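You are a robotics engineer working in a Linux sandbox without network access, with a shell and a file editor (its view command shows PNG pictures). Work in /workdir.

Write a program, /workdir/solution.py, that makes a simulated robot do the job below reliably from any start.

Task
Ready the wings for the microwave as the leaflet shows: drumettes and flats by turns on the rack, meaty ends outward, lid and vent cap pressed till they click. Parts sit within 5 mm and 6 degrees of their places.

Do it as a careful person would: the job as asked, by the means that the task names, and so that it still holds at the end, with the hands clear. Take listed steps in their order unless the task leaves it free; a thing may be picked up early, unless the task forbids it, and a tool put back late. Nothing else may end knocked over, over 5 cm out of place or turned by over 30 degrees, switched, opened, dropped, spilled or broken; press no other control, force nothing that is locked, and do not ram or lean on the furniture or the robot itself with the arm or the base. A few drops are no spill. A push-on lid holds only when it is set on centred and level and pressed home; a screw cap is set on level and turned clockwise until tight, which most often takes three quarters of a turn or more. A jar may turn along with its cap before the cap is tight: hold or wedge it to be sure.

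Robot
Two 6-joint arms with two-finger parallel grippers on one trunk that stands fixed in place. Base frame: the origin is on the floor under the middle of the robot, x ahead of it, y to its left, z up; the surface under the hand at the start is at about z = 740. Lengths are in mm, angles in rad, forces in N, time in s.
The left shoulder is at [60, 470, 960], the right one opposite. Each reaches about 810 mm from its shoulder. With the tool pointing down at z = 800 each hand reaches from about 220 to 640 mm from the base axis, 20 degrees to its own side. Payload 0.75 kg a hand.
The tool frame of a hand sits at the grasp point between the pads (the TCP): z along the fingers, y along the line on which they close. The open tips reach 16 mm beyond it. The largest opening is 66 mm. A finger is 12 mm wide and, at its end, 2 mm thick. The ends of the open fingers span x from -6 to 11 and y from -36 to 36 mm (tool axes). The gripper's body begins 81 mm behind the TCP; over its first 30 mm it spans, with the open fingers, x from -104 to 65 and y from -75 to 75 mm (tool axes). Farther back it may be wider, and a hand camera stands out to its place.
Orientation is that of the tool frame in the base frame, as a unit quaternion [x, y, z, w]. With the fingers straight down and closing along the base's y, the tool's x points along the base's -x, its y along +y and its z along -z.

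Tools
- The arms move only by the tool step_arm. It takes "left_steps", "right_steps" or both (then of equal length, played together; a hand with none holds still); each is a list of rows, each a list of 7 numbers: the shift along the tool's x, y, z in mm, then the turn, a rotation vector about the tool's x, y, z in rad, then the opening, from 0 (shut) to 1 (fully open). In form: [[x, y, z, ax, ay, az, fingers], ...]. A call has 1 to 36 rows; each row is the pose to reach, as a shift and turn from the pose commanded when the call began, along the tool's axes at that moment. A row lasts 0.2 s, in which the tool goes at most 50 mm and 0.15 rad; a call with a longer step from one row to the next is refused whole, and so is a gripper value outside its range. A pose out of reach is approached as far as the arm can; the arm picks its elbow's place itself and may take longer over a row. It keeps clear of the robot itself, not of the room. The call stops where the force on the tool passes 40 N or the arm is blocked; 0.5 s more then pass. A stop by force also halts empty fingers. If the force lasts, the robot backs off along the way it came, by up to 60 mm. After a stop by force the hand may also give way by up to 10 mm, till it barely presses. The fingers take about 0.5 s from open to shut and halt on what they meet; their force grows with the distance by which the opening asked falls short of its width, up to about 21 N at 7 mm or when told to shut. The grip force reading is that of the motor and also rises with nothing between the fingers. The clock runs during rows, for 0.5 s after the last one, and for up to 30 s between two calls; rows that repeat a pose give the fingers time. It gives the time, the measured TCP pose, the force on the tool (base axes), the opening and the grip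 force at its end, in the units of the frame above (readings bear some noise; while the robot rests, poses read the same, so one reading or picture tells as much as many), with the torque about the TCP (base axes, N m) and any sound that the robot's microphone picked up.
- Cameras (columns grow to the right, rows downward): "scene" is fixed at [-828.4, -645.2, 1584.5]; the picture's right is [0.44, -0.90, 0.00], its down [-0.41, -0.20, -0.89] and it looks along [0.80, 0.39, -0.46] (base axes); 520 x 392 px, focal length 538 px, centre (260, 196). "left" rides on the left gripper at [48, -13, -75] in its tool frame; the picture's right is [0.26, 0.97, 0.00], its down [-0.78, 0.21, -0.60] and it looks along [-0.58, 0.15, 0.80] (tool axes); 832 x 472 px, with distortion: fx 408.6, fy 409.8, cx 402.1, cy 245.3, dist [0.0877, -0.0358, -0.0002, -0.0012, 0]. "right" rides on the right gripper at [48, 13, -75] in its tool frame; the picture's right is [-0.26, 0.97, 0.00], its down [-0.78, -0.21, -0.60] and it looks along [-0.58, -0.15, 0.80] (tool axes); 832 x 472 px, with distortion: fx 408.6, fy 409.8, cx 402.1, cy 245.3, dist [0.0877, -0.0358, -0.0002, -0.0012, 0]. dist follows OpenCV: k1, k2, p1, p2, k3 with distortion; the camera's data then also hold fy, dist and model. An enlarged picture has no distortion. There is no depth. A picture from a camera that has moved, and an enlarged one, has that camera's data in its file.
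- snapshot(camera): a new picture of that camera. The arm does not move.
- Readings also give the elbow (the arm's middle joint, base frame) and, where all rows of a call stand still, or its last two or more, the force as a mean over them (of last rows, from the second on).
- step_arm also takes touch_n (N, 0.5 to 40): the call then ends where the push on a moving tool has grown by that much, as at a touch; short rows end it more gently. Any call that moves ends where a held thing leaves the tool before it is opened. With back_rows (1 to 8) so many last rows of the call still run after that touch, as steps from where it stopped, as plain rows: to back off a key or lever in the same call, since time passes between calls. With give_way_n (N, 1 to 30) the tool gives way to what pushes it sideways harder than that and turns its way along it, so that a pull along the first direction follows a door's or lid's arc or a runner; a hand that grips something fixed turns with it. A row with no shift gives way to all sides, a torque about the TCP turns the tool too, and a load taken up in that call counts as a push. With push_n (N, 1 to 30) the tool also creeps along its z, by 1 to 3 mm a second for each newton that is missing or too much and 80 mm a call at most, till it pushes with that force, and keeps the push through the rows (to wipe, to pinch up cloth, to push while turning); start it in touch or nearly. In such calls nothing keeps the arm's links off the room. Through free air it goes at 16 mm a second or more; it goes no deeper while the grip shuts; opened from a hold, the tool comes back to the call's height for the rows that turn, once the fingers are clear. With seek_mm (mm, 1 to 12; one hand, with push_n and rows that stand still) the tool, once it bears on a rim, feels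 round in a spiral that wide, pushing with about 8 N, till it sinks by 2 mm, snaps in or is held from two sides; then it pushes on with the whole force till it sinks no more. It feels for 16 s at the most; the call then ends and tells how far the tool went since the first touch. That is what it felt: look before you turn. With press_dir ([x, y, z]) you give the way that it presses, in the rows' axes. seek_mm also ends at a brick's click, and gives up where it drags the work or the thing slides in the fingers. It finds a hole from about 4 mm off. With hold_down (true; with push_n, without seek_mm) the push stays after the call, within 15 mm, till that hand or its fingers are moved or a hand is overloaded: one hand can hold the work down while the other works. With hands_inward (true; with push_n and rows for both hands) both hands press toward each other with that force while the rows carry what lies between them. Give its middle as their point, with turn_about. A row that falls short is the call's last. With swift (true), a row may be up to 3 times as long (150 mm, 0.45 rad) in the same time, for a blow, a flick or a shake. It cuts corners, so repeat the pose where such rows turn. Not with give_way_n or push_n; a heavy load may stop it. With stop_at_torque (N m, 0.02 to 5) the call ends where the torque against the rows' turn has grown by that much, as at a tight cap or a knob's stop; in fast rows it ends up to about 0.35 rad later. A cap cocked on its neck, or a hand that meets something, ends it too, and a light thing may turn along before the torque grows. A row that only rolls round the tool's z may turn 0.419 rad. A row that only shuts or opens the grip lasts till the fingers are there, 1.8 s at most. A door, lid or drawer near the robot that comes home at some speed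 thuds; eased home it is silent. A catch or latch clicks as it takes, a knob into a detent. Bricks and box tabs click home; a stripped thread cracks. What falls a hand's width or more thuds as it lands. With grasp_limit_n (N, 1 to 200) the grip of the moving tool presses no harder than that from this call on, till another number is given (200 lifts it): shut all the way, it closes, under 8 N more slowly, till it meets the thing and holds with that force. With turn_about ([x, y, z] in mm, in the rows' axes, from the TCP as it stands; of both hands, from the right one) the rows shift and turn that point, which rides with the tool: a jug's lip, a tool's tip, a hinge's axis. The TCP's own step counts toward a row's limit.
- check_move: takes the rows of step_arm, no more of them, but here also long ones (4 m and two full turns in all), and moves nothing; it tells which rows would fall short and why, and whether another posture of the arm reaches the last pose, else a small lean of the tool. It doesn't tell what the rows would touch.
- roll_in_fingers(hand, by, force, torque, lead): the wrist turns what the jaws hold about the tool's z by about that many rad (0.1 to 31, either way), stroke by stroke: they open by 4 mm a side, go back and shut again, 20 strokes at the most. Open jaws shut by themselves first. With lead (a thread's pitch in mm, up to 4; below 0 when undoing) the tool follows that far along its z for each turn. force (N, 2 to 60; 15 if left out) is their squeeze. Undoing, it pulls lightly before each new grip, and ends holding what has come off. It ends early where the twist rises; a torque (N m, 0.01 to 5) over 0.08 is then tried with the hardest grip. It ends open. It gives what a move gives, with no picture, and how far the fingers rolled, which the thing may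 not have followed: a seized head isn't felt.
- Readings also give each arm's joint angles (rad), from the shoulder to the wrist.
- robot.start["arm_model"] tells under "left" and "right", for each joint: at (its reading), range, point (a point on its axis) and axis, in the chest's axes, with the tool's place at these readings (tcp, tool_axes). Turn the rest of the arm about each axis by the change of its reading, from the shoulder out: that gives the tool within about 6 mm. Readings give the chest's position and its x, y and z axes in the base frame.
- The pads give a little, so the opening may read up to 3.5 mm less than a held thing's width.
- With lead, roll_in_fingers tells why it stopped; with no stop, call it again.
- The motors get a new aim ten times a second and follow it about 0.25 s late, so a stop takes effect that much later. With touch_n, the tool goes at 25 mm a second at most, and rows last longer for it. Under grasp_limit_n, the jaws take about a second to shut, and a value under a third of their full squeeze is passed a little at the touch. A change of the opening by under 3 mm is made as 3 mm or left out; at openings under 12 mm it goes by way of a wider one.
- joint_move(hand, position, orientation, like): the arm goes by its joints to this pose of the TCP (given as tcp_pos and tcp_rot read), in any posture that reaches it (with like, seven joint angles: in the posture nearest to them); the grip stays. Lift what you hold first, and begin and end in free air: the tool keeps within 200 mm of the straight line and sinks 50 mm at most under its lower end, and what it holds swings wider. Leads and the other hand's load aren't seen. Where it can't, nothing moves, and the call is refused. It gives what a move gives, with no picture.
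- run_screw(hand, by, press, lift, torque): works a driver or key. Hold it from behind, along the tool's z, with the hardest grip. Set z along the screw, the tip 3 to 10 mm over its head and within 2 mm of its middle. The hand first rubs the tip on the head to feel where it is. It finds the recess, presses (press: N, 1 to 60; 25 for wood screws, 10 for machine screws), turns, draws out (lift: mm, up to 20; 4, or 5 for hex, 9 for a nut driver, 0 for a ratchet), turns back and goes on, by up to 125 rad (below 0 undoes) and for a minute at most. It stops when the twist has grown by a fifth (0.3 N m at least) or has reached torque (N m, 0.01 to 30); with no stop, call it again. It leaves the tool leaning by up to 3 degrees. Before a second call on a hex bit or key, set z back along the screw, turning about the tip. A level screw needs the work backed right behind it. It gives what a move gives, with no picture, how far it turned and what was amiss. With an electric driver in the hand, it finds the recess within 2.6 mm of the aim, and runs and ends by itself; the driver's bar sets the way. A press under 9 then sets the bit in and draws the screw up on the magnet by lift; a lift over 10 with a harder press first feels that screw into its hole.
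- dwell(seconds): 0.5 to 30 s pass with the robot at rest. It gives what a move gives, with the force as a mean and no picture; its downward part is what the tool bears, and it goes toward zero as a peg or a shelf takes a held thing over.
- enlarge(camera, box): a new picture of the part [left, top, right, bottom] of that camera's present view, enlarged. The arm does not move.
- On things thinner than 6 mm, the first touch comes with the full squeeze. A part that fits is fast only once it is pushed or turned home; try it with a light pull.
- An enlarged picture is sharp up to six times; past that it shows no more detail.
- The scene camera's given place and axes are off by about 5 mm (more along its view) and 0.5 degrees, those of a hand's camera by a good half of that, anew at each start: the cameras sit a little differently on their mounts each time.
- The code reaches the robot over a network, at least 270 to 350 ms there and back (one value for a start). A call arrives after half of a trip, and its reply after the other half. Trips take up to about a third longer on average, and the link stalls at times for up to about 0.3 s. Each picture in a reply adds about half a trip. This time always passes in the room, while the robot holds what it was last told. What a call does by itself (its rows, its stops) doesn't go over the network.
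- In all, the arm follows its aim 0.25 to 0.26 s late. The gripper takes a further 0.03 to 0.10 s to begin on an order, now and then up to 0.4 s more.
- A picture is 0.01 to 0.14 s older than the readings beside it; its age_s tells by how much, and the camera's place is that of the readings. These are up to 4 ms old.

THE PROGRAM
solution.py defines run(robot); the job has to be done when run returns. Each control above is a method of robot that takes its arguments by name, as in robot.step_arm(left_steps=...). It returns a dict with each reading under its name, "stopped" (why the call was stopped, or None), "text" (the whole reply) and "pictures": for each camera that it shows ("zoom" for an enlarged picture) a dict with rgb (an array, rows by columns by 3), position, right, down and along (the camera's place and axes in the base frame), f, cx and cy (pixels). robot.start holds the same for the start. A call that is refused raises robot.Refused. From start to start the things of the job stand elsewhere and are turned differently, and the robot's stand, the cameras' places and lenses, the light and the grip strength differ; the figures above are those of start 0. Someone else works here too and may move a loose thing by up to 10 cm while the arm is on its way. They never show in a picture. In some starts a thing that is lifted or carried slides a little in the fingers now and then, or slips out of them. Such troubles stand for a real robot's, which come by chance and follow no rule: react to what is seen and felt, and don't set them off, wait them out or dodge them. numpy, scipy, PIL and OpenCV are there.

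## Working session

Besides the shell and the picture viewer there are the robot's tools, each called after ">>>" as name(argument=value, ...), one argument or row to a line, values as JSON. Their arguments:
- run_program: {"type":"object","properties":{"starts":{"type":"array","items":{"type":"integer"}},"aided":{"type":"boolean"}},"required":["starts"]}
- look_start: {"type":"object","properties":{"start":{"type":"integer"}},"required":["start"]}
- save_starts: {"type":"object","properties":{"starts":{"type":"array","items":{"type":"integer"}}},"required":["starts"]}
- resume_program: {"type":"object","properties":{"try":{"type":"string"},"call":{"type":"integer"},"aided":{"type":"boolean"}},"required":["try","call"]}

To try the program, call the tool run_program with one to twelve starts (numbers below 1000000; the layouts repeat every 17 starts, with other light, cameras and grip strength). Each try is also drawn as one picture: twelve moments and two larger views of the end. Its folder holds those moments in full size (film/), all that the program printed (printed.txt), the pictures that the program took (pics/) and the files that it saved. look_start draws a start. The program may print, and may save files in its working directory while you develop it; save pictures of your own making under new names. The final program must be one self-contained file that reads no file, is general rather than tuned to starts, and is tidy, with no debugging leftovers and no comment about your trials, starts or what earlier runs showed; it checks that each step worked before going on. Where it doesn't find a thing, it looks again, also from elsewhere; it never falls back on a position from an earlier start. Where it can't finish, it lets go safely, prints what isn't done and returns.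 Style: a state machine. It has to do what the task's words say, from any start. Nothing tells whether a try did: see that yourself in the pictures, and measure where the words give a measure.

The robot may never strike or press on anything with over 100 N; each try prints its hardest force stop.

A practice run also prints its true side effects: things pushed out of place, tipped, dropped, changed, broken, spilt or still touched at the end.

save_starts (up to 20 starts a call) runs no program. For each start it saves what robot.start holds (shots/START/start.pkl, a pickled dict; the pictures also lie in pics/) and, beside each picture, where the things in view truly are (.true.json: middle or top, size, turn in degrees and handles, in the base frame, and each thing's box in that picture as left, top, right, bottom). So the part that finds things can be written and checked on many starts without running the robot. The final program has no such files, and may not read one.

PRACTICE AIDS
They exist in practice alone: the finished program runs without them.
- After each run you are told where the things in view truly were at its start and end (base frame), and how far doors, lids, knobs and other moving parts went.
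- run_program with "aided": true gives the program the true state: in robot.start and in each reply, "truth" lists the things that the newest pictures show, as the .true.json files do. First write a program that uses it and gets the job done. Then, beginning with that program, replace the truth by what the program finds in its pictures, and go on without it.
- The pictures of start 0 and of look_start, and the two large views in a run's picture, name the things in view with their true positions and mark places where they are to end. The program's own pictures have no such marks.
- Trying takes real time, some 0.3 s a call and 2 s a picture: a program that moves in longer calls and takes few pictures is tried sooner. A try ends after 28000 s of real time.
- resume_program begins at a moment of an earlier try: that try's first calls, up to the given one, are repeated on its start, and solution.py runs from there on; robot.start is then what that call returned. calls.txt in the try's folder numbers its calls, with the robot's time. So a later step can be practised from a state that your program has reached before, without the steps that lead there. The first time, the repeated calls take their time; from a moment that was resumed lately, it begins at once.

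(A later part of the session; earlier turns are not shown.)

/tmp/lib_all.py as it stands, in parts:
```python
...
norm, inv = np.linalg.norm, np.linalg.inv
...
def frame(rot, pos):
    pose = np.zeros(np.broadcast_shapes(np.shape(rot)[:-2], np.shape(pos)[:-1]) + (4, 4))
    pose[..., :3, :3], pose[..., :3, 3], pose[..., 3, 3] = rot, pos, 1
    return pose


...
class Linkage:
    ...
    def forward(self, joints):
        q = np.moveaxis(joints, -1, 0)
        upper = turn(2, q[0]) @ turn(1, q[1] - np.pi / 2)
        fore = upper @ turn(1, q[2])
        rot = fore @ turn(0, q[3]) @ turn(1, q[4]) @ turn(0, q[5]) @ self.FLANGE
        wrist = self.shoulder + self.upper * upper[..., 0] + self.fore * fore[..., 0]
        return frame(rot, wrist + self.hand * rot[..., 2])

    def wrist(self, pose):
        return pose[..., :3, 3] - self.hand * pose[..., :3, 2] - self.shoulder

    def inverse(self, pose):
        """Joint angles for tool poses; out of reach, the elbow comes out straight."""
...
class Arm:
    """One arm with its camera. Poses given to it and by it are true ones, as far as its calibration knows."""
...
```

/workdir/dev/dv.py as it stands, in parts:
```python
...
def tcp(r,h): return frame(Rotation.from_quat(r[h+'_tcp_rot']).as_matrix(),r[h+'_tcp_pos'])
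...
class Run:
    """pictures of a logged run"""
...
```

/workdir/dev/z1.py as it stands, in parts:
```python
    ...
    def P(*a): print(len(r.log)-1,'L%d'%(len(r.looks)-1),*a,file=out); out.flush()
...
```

View /tmp/a.png

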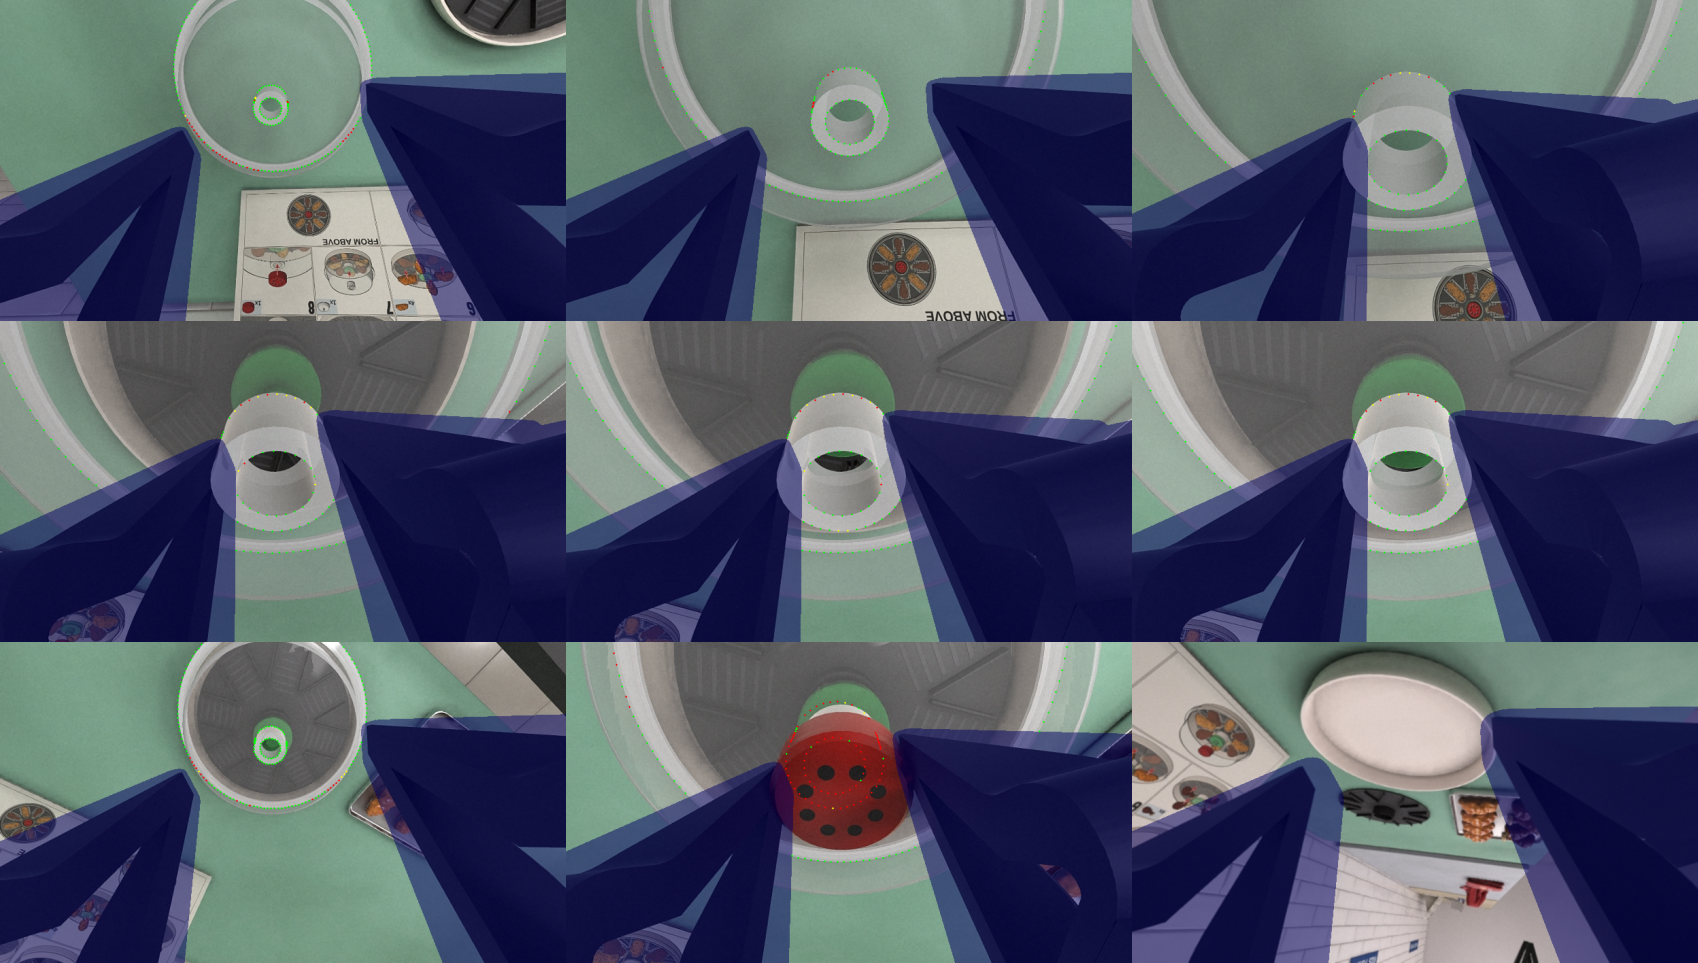

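```bash
cd /workdir; cat > dev/calls.py <<'E'
exec(open('/workdir/dev/dv.py').read())
R=Run(sys.argv[1])
for c in range(int(sys.argv[2]),int(sys.argv[3])+1):
    n,k,r=R.log[c]
    h='left' if 'left_steps' in k or k.get('hand')=='left' or k.get('camera')=='left' else 'right'
    if h+'_tcp_pos' not in r: print(c,n,r.get('refused','')); continue
    rows=k.get(h+'_steps',[])
    tr=[(t['name'][-8:],t['centre'],t['tilt']) for t in r.get('truth') or [] if any(w in t['name'] for w in sys.argv[4:])]
    print(c,n,h[0],len(rows),np.array(rows[-1][:3]).round(1) if rows else '','t %.1f'%r['clock'],r[h+'_tcp_pos'],'F',r[h+'_contact_force'],'w',r[h+'_gripper_width'],r[h+'_gripper_force'],r['stopped'] or '',tr or '')
E
python3 dev/calls.py 018 864 886; python3 dev/calls.py 018 756 766
```

```text
864 snapshot 
865 step_arm r 3 [0. 0. 0.] t 1746.0 [429.0, -106.2, 828.7] F [0.0, 0.1, 1.8] w 52.8 0.2  
866 step_arm r 5 [-18.5  -5.   22.9] t 1748.0 [429.2, -93.0, 801.9] F [-6.4, -7.5, 1.7] w 52.8 0.2  
867 step_arm r 8 [ 5.3  6.8 31.1] t 1750.5 [425.2, -95.1, 775.7] F [1.3, 1.5, 2.7] w 52.8 0.1  
868 step_arm r 2 [  1.4 -10.1  -6.5] t 1751.8 [427.3, -92.5, 776.5] F [-9.1, -7.6, 2.0] w 52.8 0.1  
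869 step_arm r 2 [ 1.8  2.7 -8.3] t 1753.2 [425.8, -94.9, 774.7] F [9.1, 8.1, -4.0] w 52.8 0.1  
870 step_arm r 2 [-2.1 -3.6  5.5] t 1754.5 [428.2, -92.8, 778.2] F [-9.1, -7.7, 2.5] w 52.8 0.0  
871 step_arm r 2 [-1.9  5.7 -2.8] t 1755.7 [426.5, -94.6, 775.7] F [8.0, 7.4, -2.3] w 52.8 0.0  
872 step_arm r 3 [ 0. -0.  0.] t 1758.6 [425.8, -95.1, 774.6] F [4.4, 4.1, -0.3] w 32.5 4.8  
873 snapshot 
874 step_arm r 8 [ -0.1  -5.6 -32.5] t 1761.8 [427.1, -93.7, 799.4] F [0.4, 2.7, -5.2] w 32.5 4.4  
875 step_arm r 3 [ 6.6  3.1 -0.6] t 1763.3 [427.7, -99.2, 803.6] F [9.6, 10.5, -4.1] w 32.5 4.0  
876 snapshot 
877 step_arm r 4 [-6.9 12.7 18.8] t 1765.8 [419.6, -98.0, 789.4] F [7.2, 4.5, -2.6] w 32.5 4.0  
878 snapshot 
879 step_arm r 2 [1.  1.2 5.7] t 1767.9 [418.2, -99.1, 785.4] F [6.3, 6.8, -1.3] w 32.5 3.5  
880 step_arm r 2 [-1.5 -3.7  3.4] t 1769.2 [419.9, -96.9, 787.5] F [-8.3, -8.7, 1.8] w 32.5 4.0  
881 step_arm r 2 [ 6.7 -0.2 -4.6] t 1770.4 [419.4, -98.3, 786.2] F [4.7, 6.1, -1.5] w 32.5 4.4  
882 step_arm r 7 [-1.   6.8 26.9] t 1772.8 [418.4, -99.1, 774.1] F [-2.2, -3.2, 10.0] w 32.6 4.1  
883 snapshot 
884 step_arm r 3 [ 0.  0. -0.] t 1775.9 [419.7, -99.1, 773.8] F [2.0, 2.0, 0.0] w 45.8 0.1  
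885 step_arm r 7 [ -4.1 -12.6 -55.2] t 1778.2 [420.2, -97.4, 807.2] F [0.7, 1.7, -4.1] w 45.8 0.1  
886 step_arm r 3 [0. 0. 0.] t 1779.9 [422.4, -96.7, 809.5] F [5.8, 6.8, -2.6] w 65.7 0.1  
756 step_arm r 3 [0. 0. 0.] t 1504.8 [318.0, 27.5, 826.9] F [-0.4, -1.7, 2.7] w 52.6 0.0  
757 step_arm r 4 [-22.    1.4  26.1] t 1506.4 [328.6, 20.1, 796.6] F [-7.5, -12.9, 1.9] w 52.6 0.0  
758 step_arm r 7 [-1.2  8.1 15. ] t 1508.8 [334.0, 26.0, 781.6] F [-8.7, -12.9, 2.2] w 52.6 0.1  
759 step_arm r 3 [ 7.8 -3.7 -4.7] t 1510.3 [332.5, 23.5, 778.1] F [5.5, 10.1, -1.8] w 52.6 0.0  
760 step_arm r 2 [ 0.7 -0.9  0.9] t 1511.5 [330.1, 21.4, 773.3] F [9.1, 15.4, -3.9] w 52.6 0.1  
761 step_arm r 2 [-3.8  3.3  1.3] t 1512.8 [332.0, 25.6, 781.1] F [-6.0, -12.2, -0.8] w 52.6 0.1  
762 step_arm r 3 [-3.4 -4.2 -0.6] t 1514.4 [330.5, 22.2, 774.6] F [6.8, 12.6, -2.7] w 52.6 0.0  
763 step_arm r 3 [0. 0. 0.] t 1520.7 [332.5, 20.8, 774.4] F [5.5, 10.2, -1.9] w 35.1 4.3  
764 snapshot 
765 step_arm r 8 [  5.4   3.4 -30.3] t 1524.0 [333.2, 22.3, 800.2] F [7.2, 12.4, -4.7] w 33.3 4.8  
766 step_arm r 4 [  1.8  -2.  -50.3] t 1525.7 [331.8, 21.2, 847.3] F [0.8, 0.9, -5.2] w 33.3 5.1  
```

```bash
cd /workdir; cat > dev/fr.py <<'E'
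exec(open('/workdir/dev/dv.py').read())
def collect(run):
    R=Run(run); out={'left':[],'right':[]}; cmd={}; q={}; clock={}
    for h in out: q[h]=R.cal[h].linkage.inverse(tcp(R.start,h))
    for c,(n,k,r) in enumerate(R.log[1:],1):
        if n not in('joint_move','step_arm') or 'refused' in r: continue
        h=k.get('hand') or ('left' if 'left_steps' in k else 'right'); L=R.cal[h].linkage
        new=L.inverse(tcp(r,h))
        if n=='joint_move': cmd[h]=frame(Rotation.from_quat(k['orientation']).as_matrix(),k['position']); aims=L.inverse(cmd[h])[None]
        elif h in cmd:
            rows=np.array(k[h+'_steps']); P=cmd[h]@frame(Rotation.from_rotvec(rows[:,3:6]).as_matrix(),rows[:,:3]); aims=L.inverse(P); cmd[h]=P[-1]
            if r['stopped'] or 'out of reach' in r['text']: del cmd[h]; q[h]=new; continue
        else: q[h]=new; continue
        out[h].append(dict(c=c,n=n,aims=aims,q0=q[h],q=new,w=r[h+'_gripper_width'],turn=n=='step_arm' and abs(rows[:,3:6]).max()>0)); q[h]=new
    return R,out
if __name__=='__main__':
  for run in sys.argv[1:]:
    R,out=collect(run)
    for h in out:
        print(run,h)
        for j in range(6):
            D=[d for d in out[h] if d['n']=='step_arm']
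            dq=np.array([d['q'][j]-d['q0'][j] for d in D]); y=np.array([d['aims'][-1,j]-d['q'][j] for d in D])*1000
            small=(abs(dq)>0.002)&(abs(dq)<0.03); big=abs(dq)>0.03
            f=lambda m:'%6.1f±%.1f(%d)'%(np.median(y[m]),1.48*np.median(abs(y[m]-np.median(y[m]))),m.sum()) if m.any() else '-'
            print('  j',j,'small +',f(small&(dq>0)),'-',f(small&(dq<0)),' big +',f(big&(dq>0)),'-',f(big&(dq<0)),' model %.1f %.1f'%((Arm.SAG[j]+Arm.PLAY[j])*1000,(Arm.SAG[j]-Arm.PLAY[j])*1000))
E
python3 dev/fr.py 018 016_start9 015
```

```text
018 left
  j 0 small +    4.8±1.2(85) -   -4.5±1.0(67)  big +    5.8±2.3(68) -   -4.7±1.9(66)  model 6.0 -6.0
  j 1 small +   -9.4±2.7(73) -  -35.0±7.8(33)  big +   -8.0±3.8(115) -  -28.6±11.9(117)  model -5.0 -32.0
  j 2 small +   -1.6±5.4(78) -  -14.5±3.9(54)  big +   -1.0±3.6(126) -  -18.2±5.8(138)  model 0.5 -20.5
  j 3 small +    0.0±2.6(104) -   -1.3±2.4(115)  big +    4.3±2.9(18) -   -4.4±2.2(22)  model 3.0 -3.0
  j 4 small +   -0.3±4.2(48) -   -0.1±4.8(58)  big +    2.4±4.1(135) -   -2.7±4.0(143)  model 2.5 -2.5
  j 5 small +    5.2±3.4(84) -   -4.7±3.7(70)  big +    6.0±3.7(67) -   -4.9±3.1(73)  model 5.0 -5.0
018 right
  j 0 small +    5.8±1.2(49) -   -5.8±1.2(40)  big +    6.2±1.5(99) -   -6.7±1.7(106)  model 6.0 -6.0
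  j 1 small +   -9.2±4.5(68) -  -35.2±3.5(64)  big +   -9.3±3.9(156) -  -30.9±11.0(150)  model -5.0 -32.0
  j 2 small +   -3.6±6.3(83) -  -13.2±6.3(47)  big +   -1.5±4.5(171) -  -17.7±7.0(192)  model 0.5 -20.5
  j 3 small +    0.9±2.5(148) -    0.2±2.4(133)  big +    2.1±2.2(34) -   -1.5±1.6(29)  model 3.0 -3.0
  j 4 small +   -0.3±4.5(66) -    0.5±4.5(78)  big +    1.9±5.0(154) -   -1.8±5.0(200)  model 2.5 -2.5
  j 5 small +    2.5±3.7(128) -   -3.7±4.2(86)  big +    5.0±3.9(100) -   -5.5±3.2(97)  model 5.0 -5.0
016_start9 left
  j 0 small +    4.8±0.0(1) - -  big +    4.4±4.2(12) -   -4.9±1.8(14)  model 6.0 -6.0
  j 1 small + - - -  big +   -7.3±2.6(16) -  -28.2±12.1(12)  model -5.0 -32.0
  j 2 small +    2.1±0.0(1) -  -17.0±0.0(1)  big +   -0.0±2.5(12) -  -18.7±3.8(14)  model 0.5 -20.5
  j 3 small +    4.0±0.0(1) - -  big +    4.1±3.0(12) -   -5.5±4.4(15)  model 3.0 -3.0
  j 4 small + - -    0.7±4.4(2)  big +    2.8±4.5(15) -   -3.3±4.7(11)  model 2.5 -2.5
  j 5 small + - - -  big +    5.7±5.6(14) -   -9.0±6.1(14)  model 5.0 -5.0
016_start9 right
  j 0 small + - - -  big + - -   -6.5±0.0(1)  model 6.0 -6.0
  j 1 small + - - -  big + - -  -21.7±0.0(1)  model -5.0 -32.0
  j 2 small + - - -  big +    5.6±0.0(1) - -  model 0.5 -20.5
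  j 3 small + - -   -1.6±0.0(1)  big + - - -  model 3.0 -3.0
  j 4 small + - - -  big + - -  -10.0±0.0(1)  model 2.5 -2.5
  j 5 small + - - -  big + - -   -9.9±0.0(1)  model 5.0 -5.0
015 left
  j 0 small +    7.0±0.0(1) -   -4.8±2.6(2)  big +    5.4±1.3(11) -   -4.8±1.5(9)  model 6.0 -6.0
  j 1 small +  -12.6±1.3(2) - -  big +  -11.2±3.8(13) -  -34.8±7.3(15)  model -5.0 -32.0
  j 2 small +   -8.4±4.6(5) -  -14.1±7.8(6)  big +   -1.7±2.7(12) -  -17.0±6.4(10)  model 0.5 -20.5
  j 3 small +   -5.1±1.8(5) -   -2.8±1.4(6)  big +    2.8±4.8(7) -   -5.6±8.5(8)  model 3.0 -3.0
  j 4 small +    1.2±3.8(3) -   -3.2±2.0(5)  big +    2.8±5.0(13) -   -4.4±5.2(13)  model 2.5 -2.5
  j 5 small +    4.3±3.9(6) -    1.4±1.1(3)  big +    4.9±4.2(10) -   -5.2±2.0(8)  model 5.0 -5.0
015 right
  j 0 small +    4.2±2.4(13) -   -3.9±2.6(14)  big +    5.3±1.8(20) -   -4.7±2.5(19)  model 6.0 -6.0
  j 1 small +  -12.1±6.0(12) -  -33.5±10.6(8)  big +   -6.0±4.1(30) -  -25.8±8.9(32)  model -5.0 -32.0
  j 2 small +   -1.0±5.2(14) -  -12.4±9.9(12)  big +    1.0±2.3(32) -  -17.8±4.2(33)  model 0.5 -20.5
  j 3 small +   -0.6±4.2(17) -    0.2±2.6(32)  big +    1.7±3.8(14) -   -1.8±2.8(13)  model 3.0 -3.0
  j 4 small +    4.8±1.5(3) -    2.1±8.5(19)  big +    2.8±4.6(34) -   -4.7±2.6(36)  model 2.5 -2.5
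  j 5 small +    1.7±6.0(21) -   -1.7±6.2(20)  big +    6.2±4.1(16) -   -4.2±3.0(22)  model 5.0 -5.0
```

```bash
cd /workdir; cat > dev/fr2.py <<'E'
import sys
a=sys.argv; sys.argv=a[:1]; exec(open('/workdir/dev/fr.py').read())
R,out=collect(a[1]); np.set_printoptions(precision=0,formatter={'float':lambda x:'%6.1f'%x})
for h in out:
  for d in out[h]:
    if any(int(l)<=d['c']<=int(u) for l,u in zip(a[2::2],a[3::2])):
        r=R.log[d['c']][2]
        print(d['c'],h[0],len(d['aims']),'T' if d['turn'] else ' ','dq',(d['q']-d['q0'])*1000,'aim-q',(d['aims'][-1]-d['q'])*1000,np.array(r[h+'_joint angles'])[[0,1,3,4,5,6]]*1000-0)
E
python3 dev/fr2.py 018 756 766 864 875
```

```text
756 r 3   dq [   0.1    3.3   -0.8    0.9    1.9   -0.1] aim-q [   4.7   -9.2   -7.1    0.1   -1.5    6.0] [1073.0  897.0  923.0   52.0 1332.0 1548.0]
757 r 4 T dq [ -14.7   49.7    7.5  -23.6  -40.3   -0.2] aim-q [  -8.3  -12.8  -11.4   -1.9   -6.6   -3.4] [1059.0  949.0  927.0   30.0 1295.0 1546.0]
758 r 7   dq [  -3.4   58.6  -63.9    0.4    3.5   -3.4] aim-q [  -6.1   -9.9  -16.9   -2.4   -2.2   -0.9] [1056.0 1005.0  866.0   30.0 1297.0 1545.0]
759 r 3   dq [   0.2   -0.8   13.9   -0.0   -5.0    4.3] aim-q [   7.1  -35.8    4.9   -2.3   -6.6    7.9] [1056.0 1007.0  878.0   30.0 1293.0 1550.0]
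760 r 2   dq [   1.9    1.3   14.6   -0.0   -7.6    1.6] aim-q [   6.4  -40.2   -0.6   -2.3   -5.0    7.3] [1058.0 1007.0  895.0   30.0 1283.0 1552.0]
761 r 2   dq [   1.1   -0.6  -26.5   -1.4   16.3    2.2] aim-q [  -1.4  -21.0   -6.0   -0.9   -7.8   -1.1] [1058.0 1005.0  869.0   30.0 1299.0 1552.0]
762 r 3   dq [  -0.7   -1.5   26.0    0.4  -18.1   -3.9] aim-q [  -6.8  -41.0    9.0   -1.2   -9.0   -3.9] [1058.0 1005.0  890.0   30.0 1283.0 1546.0]
763 r 3   dq [  -4.2   -6.9   14.4   -0.4  -13.7   -2.4] aim-q [  -2.6  -34.1   -5.4   -0.8    4.7   -1.5] [1054.0  998.0  906.0   28.0 1269.0 1545.0]
765 r 8   dq [  -0.2  -20.5  -48.9    0.7   80.1    4.0] aim-q [   5.8  -37.2  -15.0   -2.1    6.6    4.9] [1054.0  979.0  857.0   28.0 1349.0 1552.0]
766 r 4 T dq [   1.1  -56.4  -50.4   -0.2  113.1    2.2] aim-q [   4.9  -39.2  -22.2   -0.8    7.3   -3.1] [1056.0  920.0  812.0   28.0 1459.0 1553.0]
865 r 3   dq [  -0.5    0.9    0.8   -0.3    0.2    3.6] aim-q [  -2.1   -5.4   -8.9    2.6    4.5    0.1] [ 764.0  728.0 1241.0   37.0 1185.0 -1086.0]
866 r 5 T dq [  13.8   73.3  -42.3   12.0  -32.5   35.0] aim-q [   6.4   -7.2  -21.1    6.3    5.9    2.9] [ 778.0  799.0 1201.0   51.0 1150.0 -1052.0]
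867 r 8   dq [   2.0   23.5   51.7    3.6  -85.1   -0.4] aim-q [   5.5   -7.1   -3.4    5.4   -1.9   -1.5] [ 780.0  826.0 1250.0   54.0 1068.0 -1051.0]
868 r 2   dq [  -0.1   19.5  -41.7    1.5   36.7   -5.0] aim-q [  -7.1  -10.7  -16.7    2.9    1.0   -6.7] [ 780.0  843.0 1208.0   54.0 1105.0 -1056.0]
869 r 2   dq [  -1.5    0.8    5.3    0.7    4.1   -0.7] aim-q [  -6.7  -37.1   -2.2    2.0    2.8   -6.7] [ 780.0  845.0 1215.0   54.0 1108.0 -1058.0]
870 r 2   dq [   0.1    0.3  -14.0   -1.6    7.4    1.3] aim-q [  -6.3  -13.6  -14.9    3.5   -1.7   -7.4] [ 778.0  843.0 1203.0   54.0 1114.0 -1058.0]
871 r 2   dq [  -0.6    0.3    9.0    1.4   -3.0   -1.6] aim-q [   2.6  -32.8    2.3    2.1   -6.4    2.0] [ 778.0  843.0 1211.0   54.0 1110.0 -1056.0]
872 r 3   dq [   0.2   -1.0    6.1    0.2   -5.3    4.3] aim-q [   2.3  -31.8   -3.9    2.0   -1.2   -2.3] [ 778.0  843.0 1218.0   54.0 1105.0 -1051.0]
874 r 8   dq [   0.2  -24.3  -43.8   -2.1   84.1    2.0] aim-q [  -6.2  -41.9  -11.4    2.0    0.7   -7.4] [ 778.0  819.0 1175.0   52.0 1189.0 -1051.0]
875 r 3 T dq [  -2.6  -36.7   54.9  -15.3  -43.1   40.7] aim-q [  -5.9  -40.8   -0.3    2.5   -5.3    2.1] [ 777.0  782.0 1227.0   38.0 1148.0 -1012.0]
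```

```bash
cd /workdir; cat > dev/fr3.py <<'E'
import sys
a=sys.argv; sys.argv=a[:1]; exec(open('/workdir/dev/fr.py').read())
R,out=collect(a[1]); np.set_printoptions(precision=0,formatter={'float':lambda x:'%6.1f'%x})
for h in out:
  D=out[h]; rows=[]
  for p,d in zip(D,D[1:]):
    if d['n']=='step_arm' and abs(d['aims']-p['aims'][-1]).max()<1e-5:
        rows.append((p['c'],len(p['aims']),p['turn'],(p['q']-p['q0'])*1000,(p['aims'][-1]-p['q'])*1000,(d['q']-d['q0'])*1000,d['w']))
  for r in rows[::max(1,len(rows)//22)]: print(h[0],r[0],'%2d'%r[1],'T' if r[2] else ' ','dq',r[3][:5],'aim-q',r[4][:5],'then',r[5][:5],r[6])
E
python3 dev/fr3.py 018
```

```text
l 152  7 T dq [  -8.5   62.9  155.8    8.3 -228.0] aim-q [  -4.1   -5.4   -9.9    1.8    1.2] then [  -0.3   -0.0    2.1   -0.3   -0.1] 66.0
l 178 12   dq [   2.5   40.2   30.0    6.2  -78.8] aim-q [   5.5  -22.4   -3.6    6.8   -2.9] then [   0.7   -0.1    1.7    4.2   -3.8] 65.5
l 209  6 T dq [  -3.8  122.7   80.6   -3.0 -202.6] aim-q [  -3.7   -5.9   -3.0   -5.1   -0.1] then [  -0.1    0.0    2.2    0.0   -2.2] 65.5
l 231 11   dq [   1.3   15.2   70.0    0.2 -101.5] aim-q [   5.1   -8.7   -3.8   -0.3   -3.4] then [   0.6    0.7    8.1   -1.3   -7.2] 59.3
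l 613  6 T dq [  -0.6   92.2   77.8    4.6 -166.0] aim-q [  -5.7  -13.0    9.5    5.8   -9.7] then [  -3.0    1.6    8.1    3.0   -9.0] 0.0
l 624  7   dq [   2.6  -45.6  -47.2    0.6  118.9] aim-q [   4.5  -38.5  -12.0    0.6   -0.9] then [  -0.5   -3.3   -2.1    0.7    2.7] 66.0
l 729  2   dq [   5.4    4.6  -23.4   -2.6   30.9] aim-q [   5.3   -4.1  -13.7   -5.6    2.5] then [   1.7    1.8   -5.4   -1.6   -0.9] 33.5
l 744  7   dq [   0.5  -28.8  -68.0   -0.0  136.4] aim-q [   4.5  -36.2  -18.1    0.0    2.4] then [   1.0   -2.3    1.1    0.0   -1.7] 66.0
l 1002  2   dq [   4.4    0.1   -6.7    2.6    0.5] aim-q [   6.3   -8.3  -11.8    0.3   -0.2] then [  -0.2   -0.3   -0.6    1.2   -1.2] 32.5
l 1020  7   dq [   0.6  -20.5  -59.1  -11.9   97.3] aim-q [   5.5  -46.3    6.7   -0.3   -4.7] then [   0.4   -3.0    6.4   -1.1   -0.9] 66.0
l 1040  2   dq [   1.0   -0.2    7.8    0.1   -3.1] aim-q [   1.9  -21.0    3.6    7.4   -5.6] then [  -1.2   -2.7    8.5    8.3  -12.2] 33.5
l 1056  7   dq [   5.6   73.1  -22.8   -1.5  -34.9] aim-q [   4.6   -2.2  -15.8    1.7   -2.3] then [   0.5    4.3   -3.6   -0.1   -0.7] 46.5
l 1069  7 T dq [   2.7  174.9   94.4   -8.9 -249.5] aim-q [   1.7   -6.6   -3.7   -1.2    3.0] then [  -0.4    0.0    3.8   -0.1   -3.8] 53.0
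l 1092  7   dq [  -3.8   -1.2   58.6   -0.4  -68.2] aim-q [  -3.6   -9.1   -4.3   -1.0   -7.7] then [   0.8   -0.9   -1.9   -0.3   -3.6] 45.5
l 1107  7 T dq [   2.5  114.2   80.2   -8.5 -200.7] aim-q [   6.3   -6.0    1.7   -3.6   -2.9] then [   1.9    1.6    2.1   -3.1   -0.6] 52.8
l 1129  7   dq [  -2.7   24.8   -5.5   -2.2  -31.9] aim-q [  -4.3  -10.0   -8.7   -0.6   -7.4] then [  -1.0    0.3    0.6   -1.4   -5.2] 46.3
l 1146  6 T dq [  -1.7   83.5   94.4   -2.8 -184.7] aim-q [  -5.8  -10.5    1.7   -1.6   -3.9] then [  -0.8    2.6    2.1   -2.2   -5.1] 53.0
l 1163  7   dq [   0.2   10.8   31.2    4.4  -64.0] aim-q [  -5.6   -5.0    0.3   -4.1   -6.7] then [  -1.6    4.1    3.4    2.1   -5.1] 45.2
l 1174  6 T dq [   2.1   82.1  100.7   -0.7 -184.6] aim-q [  -0.4   -7.7   -6.4   -1.6    1.6] then [  -0.0    1.9   -2.5   -2.5    2.2] 52.5
l 1194  7   dq [  -4.2   24.4   -3.1   -0.9  -27.6] aim-q [  -5.1   -2.4  -21.2    0.6    1.8] then [  -1.1    7.7   -7.8    3.5    4.8] 46.0
l 1205  6 T dq [   2.9   80.0   90.6   -1.8 -174.7] aim-q [   3.9   -6.2   -6.3   -0.8    0.8] then [   0.5    0.1    9.7   -2.2  -10.1] 53.0
l 1224  7   dq [   3.3   21.3    2.9   -2.1  -34.8] aim-q [   5.8   -8.2  -13.1   -0.5   -5.9] then [   0.7    4.2   -1.6    0.9   -6.6] 45.8
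l 1235  6 T dq [   1.1   66.8  107.5   -5.6 -181.3] aim-q [   0.4   -9.9    4.0    2.5   -8.3] then [  -0.1    0.9    9.1    4.6  -11.3] 52.6
l 1255  6   dq [  -6.1   18.9    0.8   -0.9  -36.2] aim-q [  -4.8   -4.5  -15.8   -1.3   -3.1] then [   0.2    4.6   -2.0   -4.0   -5.4] 46.4
l 1266  6 T dq [   1.7   69.4  105.3   -4.7 -185.5] aim-q [   5.2   -6.0   -5.1   -3.6    2.1] then [  -0.1    4.0    0.6    0.5    3.7] 53.0
l 1285  7   dq [   1.8    7.2   33.9   -2.0  -63.8] aim-q [   5.1   -7.3    8.8    1.2  -16.1] then [   2.0   10.2   -0.5    0.4   -1.4] 45.8
l 1302  7 T dq [   6.1  143.2   82.8  -12.8 -221.8] aim-q [   4.0   -5.2    0.4   -0.9   -1.3] then [  -0.5    1.6    2.9   -0.0   -4.6] 51.7
l 1322  7   dq [   2.6   -0.4   47.7    0.7  -72.9] aim-q [   4.8   -3.3   -1.9   -0.8   -5.3] then [   0.8    6.7   -0.4   -1.2   -1.9] 45.4
r 110  6 T dq [  -4.0   55.2  131.3   -2.8 -171.2] aim-q [  -4.7   -8.7   -5.2   -3.4    1.5] then [  -0.3    6.4    2.8   -5.1   -0.2] 0.0
r 568  5 T dq [  -1.8   34.4   82.6    3.0 -124.8] aim-q [  -6.3   -7.9   -0.9    0.8   -4.8] then [  -1.1    0.8    1.6    2.0   -0.3] 66.0
r 587  7   dq [   0.0   -9.9 -100.6    0.2  148.5] aim-q [   4.7  -33.7  -28.1   -0.2    8.4] then [  -0.5   -0.9  -18.7   -0.1   17.6] 66.0
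r 674  6 T dq [  -0.4    0.0   -0.4    1.5   -8.2] aim-q [   0.5  -21.2   -4.8   -1.7   -1.4] then [  -0.1   -0.1    0.0   -5.1   -1.8] 30.7
r 762  3   dq [  -0.7   -1.5   26.0    0.4  -18.1] aim-q [  -6.8  -41.0    9.0   -1.2   -9.0] then [  -4.2   -6.9   14.4   -0.4  -13.7] 35.1
r 780  7   dq [   0.7    0.9  -87.4   -4.2  118.3] aim-q [   4.7  -43.4  -14.9    0.5    3.5] then [  -0.0   -7.9    2.8    4.0   -4.2] 66.0
r 814  6   dq [   2.2   16.1    2.0   -0.2  -38.5] aim-q [   5.8    0.6  -23.7   -0.2    4.2] then [   0.3    0.9   -1.7   -0.1    0.8] 46.5
r 836  2   dq [  -0.4    0.3   -0.2    0.3   -2.1] aim-q [  -5.7  -10.5  -19.0    0.2   -0.9] then [  -0.4    1.4   -5.9   -0.3   -7.7] 33.5
r 863  6 T dq [  -0.2   74.4  108.7    9.4 -189.9] aim-q [  -2.6   -4.5   -8.0    2.3    4.7] then [  -0.5    0.9    0.8   -0.3    0.2] 52.8
r 885  7   dq [   0.3  -27.6  -72.9   -0.3  140.9] aim-q [  -4.9  -35.1  -17.2   -1.9    1.8] then [  -0.7   -2.4   -4.1   -3.8   -1.8] 65.7
r 911  4 T dq [  -1.4   34.4   11.2   -2.1  -39.8] aim-q [  -3.8   -7.6  -13.3    1.8    2.2] then [  -0.3    0.4    0.1    0.0   -0.4] 33.8
r 929  6 T dq [   3.3   86.6   92.8   -6.3 -182.5] aim-q [   4.4  -11.8    2.2    2.4   -2.0] then [   0.3    2.7    1.3    3.9    0.4] 53.0
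r 949  7   dq [  -1.5  -39.2  -51.0   -1.7  127.0] aim-q [  -3.6  -36.6  -17.3   -2.7    0.0] then [  -0.6   -5.7    0.2    1.2   -2.4] 65.8
r 978  7   dq [   0.1   11.4   26.9    0.6  -56.5] aim-q [  -2.8   -1.1    0.8    2.6   -7.4] then [  -0.1    0.9   -0.1    0.2   -2.7] 45.8
r 1340  8   dq [   0.1   19.7   51.9    1.1  -86.0] aim-q [  -7.6   -8.0   -2.9    4.9   -3.0] then [  -1.1    5.2    2.8    3.2   -3.0] 45.0
r 1364  6 T dq [   5.3   50.2  135.1    0.9 -185.4] aim-q [   3.6  -17.8   15.8    6.4  -14.0] then [   0.5    0.4   10.1    8.0   -8.5] 52.0
r 1386  7   dq [   0.7   34.7    3.4    0.8  -38.3] aim-q [   8.8  -11.0   -1.2   -0.8   -3.5] then [   1.2    2.8   -0.7   -1.4    3.6] 45.5
r 1417  2   dq [  -0.9   -0.5   -3.0   -1.1   -0.8] aim-q [  -7.2  -10.6  -22.7    1.9    5.0] then [  -1.1    0.8   -1.9    3.0   -2.2] 33.0
r 1435  7   dq [   0.3   -2.0 -114.9   -2.0  158.1] aim-q [   5.1  -36.3  -27.6    0.4   10.1] then [   0.8   -1.7  -18.7   -2.5   13.4] 66.0
r 1486  6 T dq [  -3.1   61.0   42.1    5.7 -112.0] aim-q [  -4.9  -15.7    8.4    1.9   -8.6] then [   0.6    0.8    1.5   -1.0   -0.6] 32.8
r 1516  6 T dq [   1.7   53.8  129.4  -11.4 -176.1] aim-q [   5.0  -10.7    3.6   -1.1   -8.7] then [  -0.1    0.3   13.4    0.1  -13.7] 51.7
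r 1538  8   dq [  -1.8   24.9   37.9   -0.1  -64.8] aim-q [  -6.1   -6.6   -6.4   -1.6    0.1] then [  -0.3    5.1   -1.3    2.1   -3.2] 44.6
r 1571  2   dq [   1.9    0.1   -0.6    0.0    0.4] aim-q [   6.5   -9.5  -16.4    5.0   -2.6] then [   2.1    5.0   -5.4    3.3   -3.2] 32.8
r 1589  7   dq [  -0.6    2.3 -126.3   -1.2  159.4] aim-q [  -5.2  -41.0  -17.3    0.4    0.9] then [  -0.3   -0.1  -10.2    0.4    8.4] 65.7
```

```bash
cd /workdir; cat > dev/fr4.py <<'E'
import sys
a=sys.argv; sys.argv=a[:1]; exec(open('/workdir/dev/fr.py').read())
for run in a[1:]:
  R,out=collect(run)
  for h in out:
    D=[d for d in out[h] if d['n']=='step_arm' and len(d['aims'])>4]; L=R.cal[h].linkage
    if len(D)<20: continue
    q=np.array([d['q'] for d in D]); y=np.array([d['aims'][-1]-d['q'] for d in D])*1000; dq=np.array([d['q']-d['q0'] for d in D])
    late=np.array([d['aims'][-1]-d['aims'][len(d['aims'])*2//3] for d in D])
    P=L.forward(q); r=norm(P[:,:2,3]-L.shoulder[:2],axis=1)/1000; w=norm(L.wrist(P)[:,:2],axis=1)/1000; el=L.upper*np.sin(q[:,1])/1000
    for j,X in ((0,[w]),(1,[w]),(2,[w-el]),(4,[r-w])):
        for s in(1,-1):
            m=(s*dq[:,j]>0.015)&(s*late[:,j]>0.003)&(q[:,2]>0.6)
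            if m.sum()<8: continue
            A=np.column_stack([np.ones(m.sum())]+[x[m] for x in X]); sol=least_squares(lambda p:A@p-y[m,j],np.zeros(A.shape[1]),loss='soft_l1'); e=sol.fun
            print(run,h,'j',j,'%+d'%s,m.sum(),sol.x.round(1),'res %.1f'%(1.48*np.median(abs(e))),'range',X[0][m].min().round(2),X[0][m].max().round(2))
E
python3 dev/fr4.py 018 015
```

```text
018 left j 0 +1 61 [4.8 1.7] res 2.2 range 0.27 0.55
018 left j 0 -1 62 [-5.2  1.2] res 2.0 range 0.26 0.57
018 left j 1 +1 105 [  2.  -20.1] res 3.0 range 0.29 0.58
018 left j 1 -1 104 [  5.9 -81.4] res 3.0 range 0.27 0.57
018 left j 2 +1 103 [  5.6 -24.7] res 3.4 range 0.15 0.3
018 left j 2 -1 87 [ -4.9 -49.6] res 5.5 range 0.18 0.3
018 left j 4 +1 92 [  2.6 -54.5] res 3.7 range -0.06 0.07
018 left j 4 -1 100 [-2.8 -6.1] res 3.5 range -0.06 0.11
018 right j 0 +1 80 [6.1 0.1] res 1.4 range 0.2 0.57
018 right j 0 -1 93 [-7.9  3.2] res 1.9 range 0.26 0.57
018 right j 1 +1 126 [  0.8 -19.5] res 3.4 range 0.29 0.58
018 right j 1 -1 127 [  6.4 -82.7] res 2.8 range 0.2 0.57
018 right j 2 +1 131 [  8.  -33.7] res 3.7 range 0.19 0.3
018 right j 2 -1 106 [ -8.4 -30.6] res 5.5 range 0.17 0.3
018 right j 4 +1 102 [ 1.5 26.7] res 4.4 range -0.02 0.04
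018 right j 4 -1 133 [ -2.1 -39.5] res 4.4 range -0.04 0.11
015 left j 0 +1 9 [ 8.3 -6.5] res 0.6 range 0.27 0.55
015 left j 1 -1 10 [  5.3 -84.3] res 2.3 range 0.27 0.56
015 left j 2 +1 11 [ 15.4 -60.6] res 1.7 range 0.25 0.3
015 left j 4 -1 11 [  2.6 -83.3] res 2.7 range 0.04 0.12
015 right j 0 +1 20 [ 6.3 -3.1] res 1.5 range 0.25 0.52
015 right j 0 -1 15 [-4.8  1.1] res 2.2 range 0.24 0.52
015 right j 1 +1 25 [  5.5 -30.1] res 2.0 range 0.23 0.52
015 right j 1 -1 29 [ -1.  -68.4] res 2.3 range 0.24 0.52
015 right j 2 +1 26 [  6.8 -23.2] res 3.2 range 0.14 0.3
015 right j 2 -1 24 [-10.2 -32.1] res 5.2 range 0.2 0.3
015 right j 4 +1 28 [  2.7 -35.2] res 3.9 range -0.02 0.08
015 right j 4 -1 27 [ -3.5 -40.7] res 3.4 range -0.01 0.11
```

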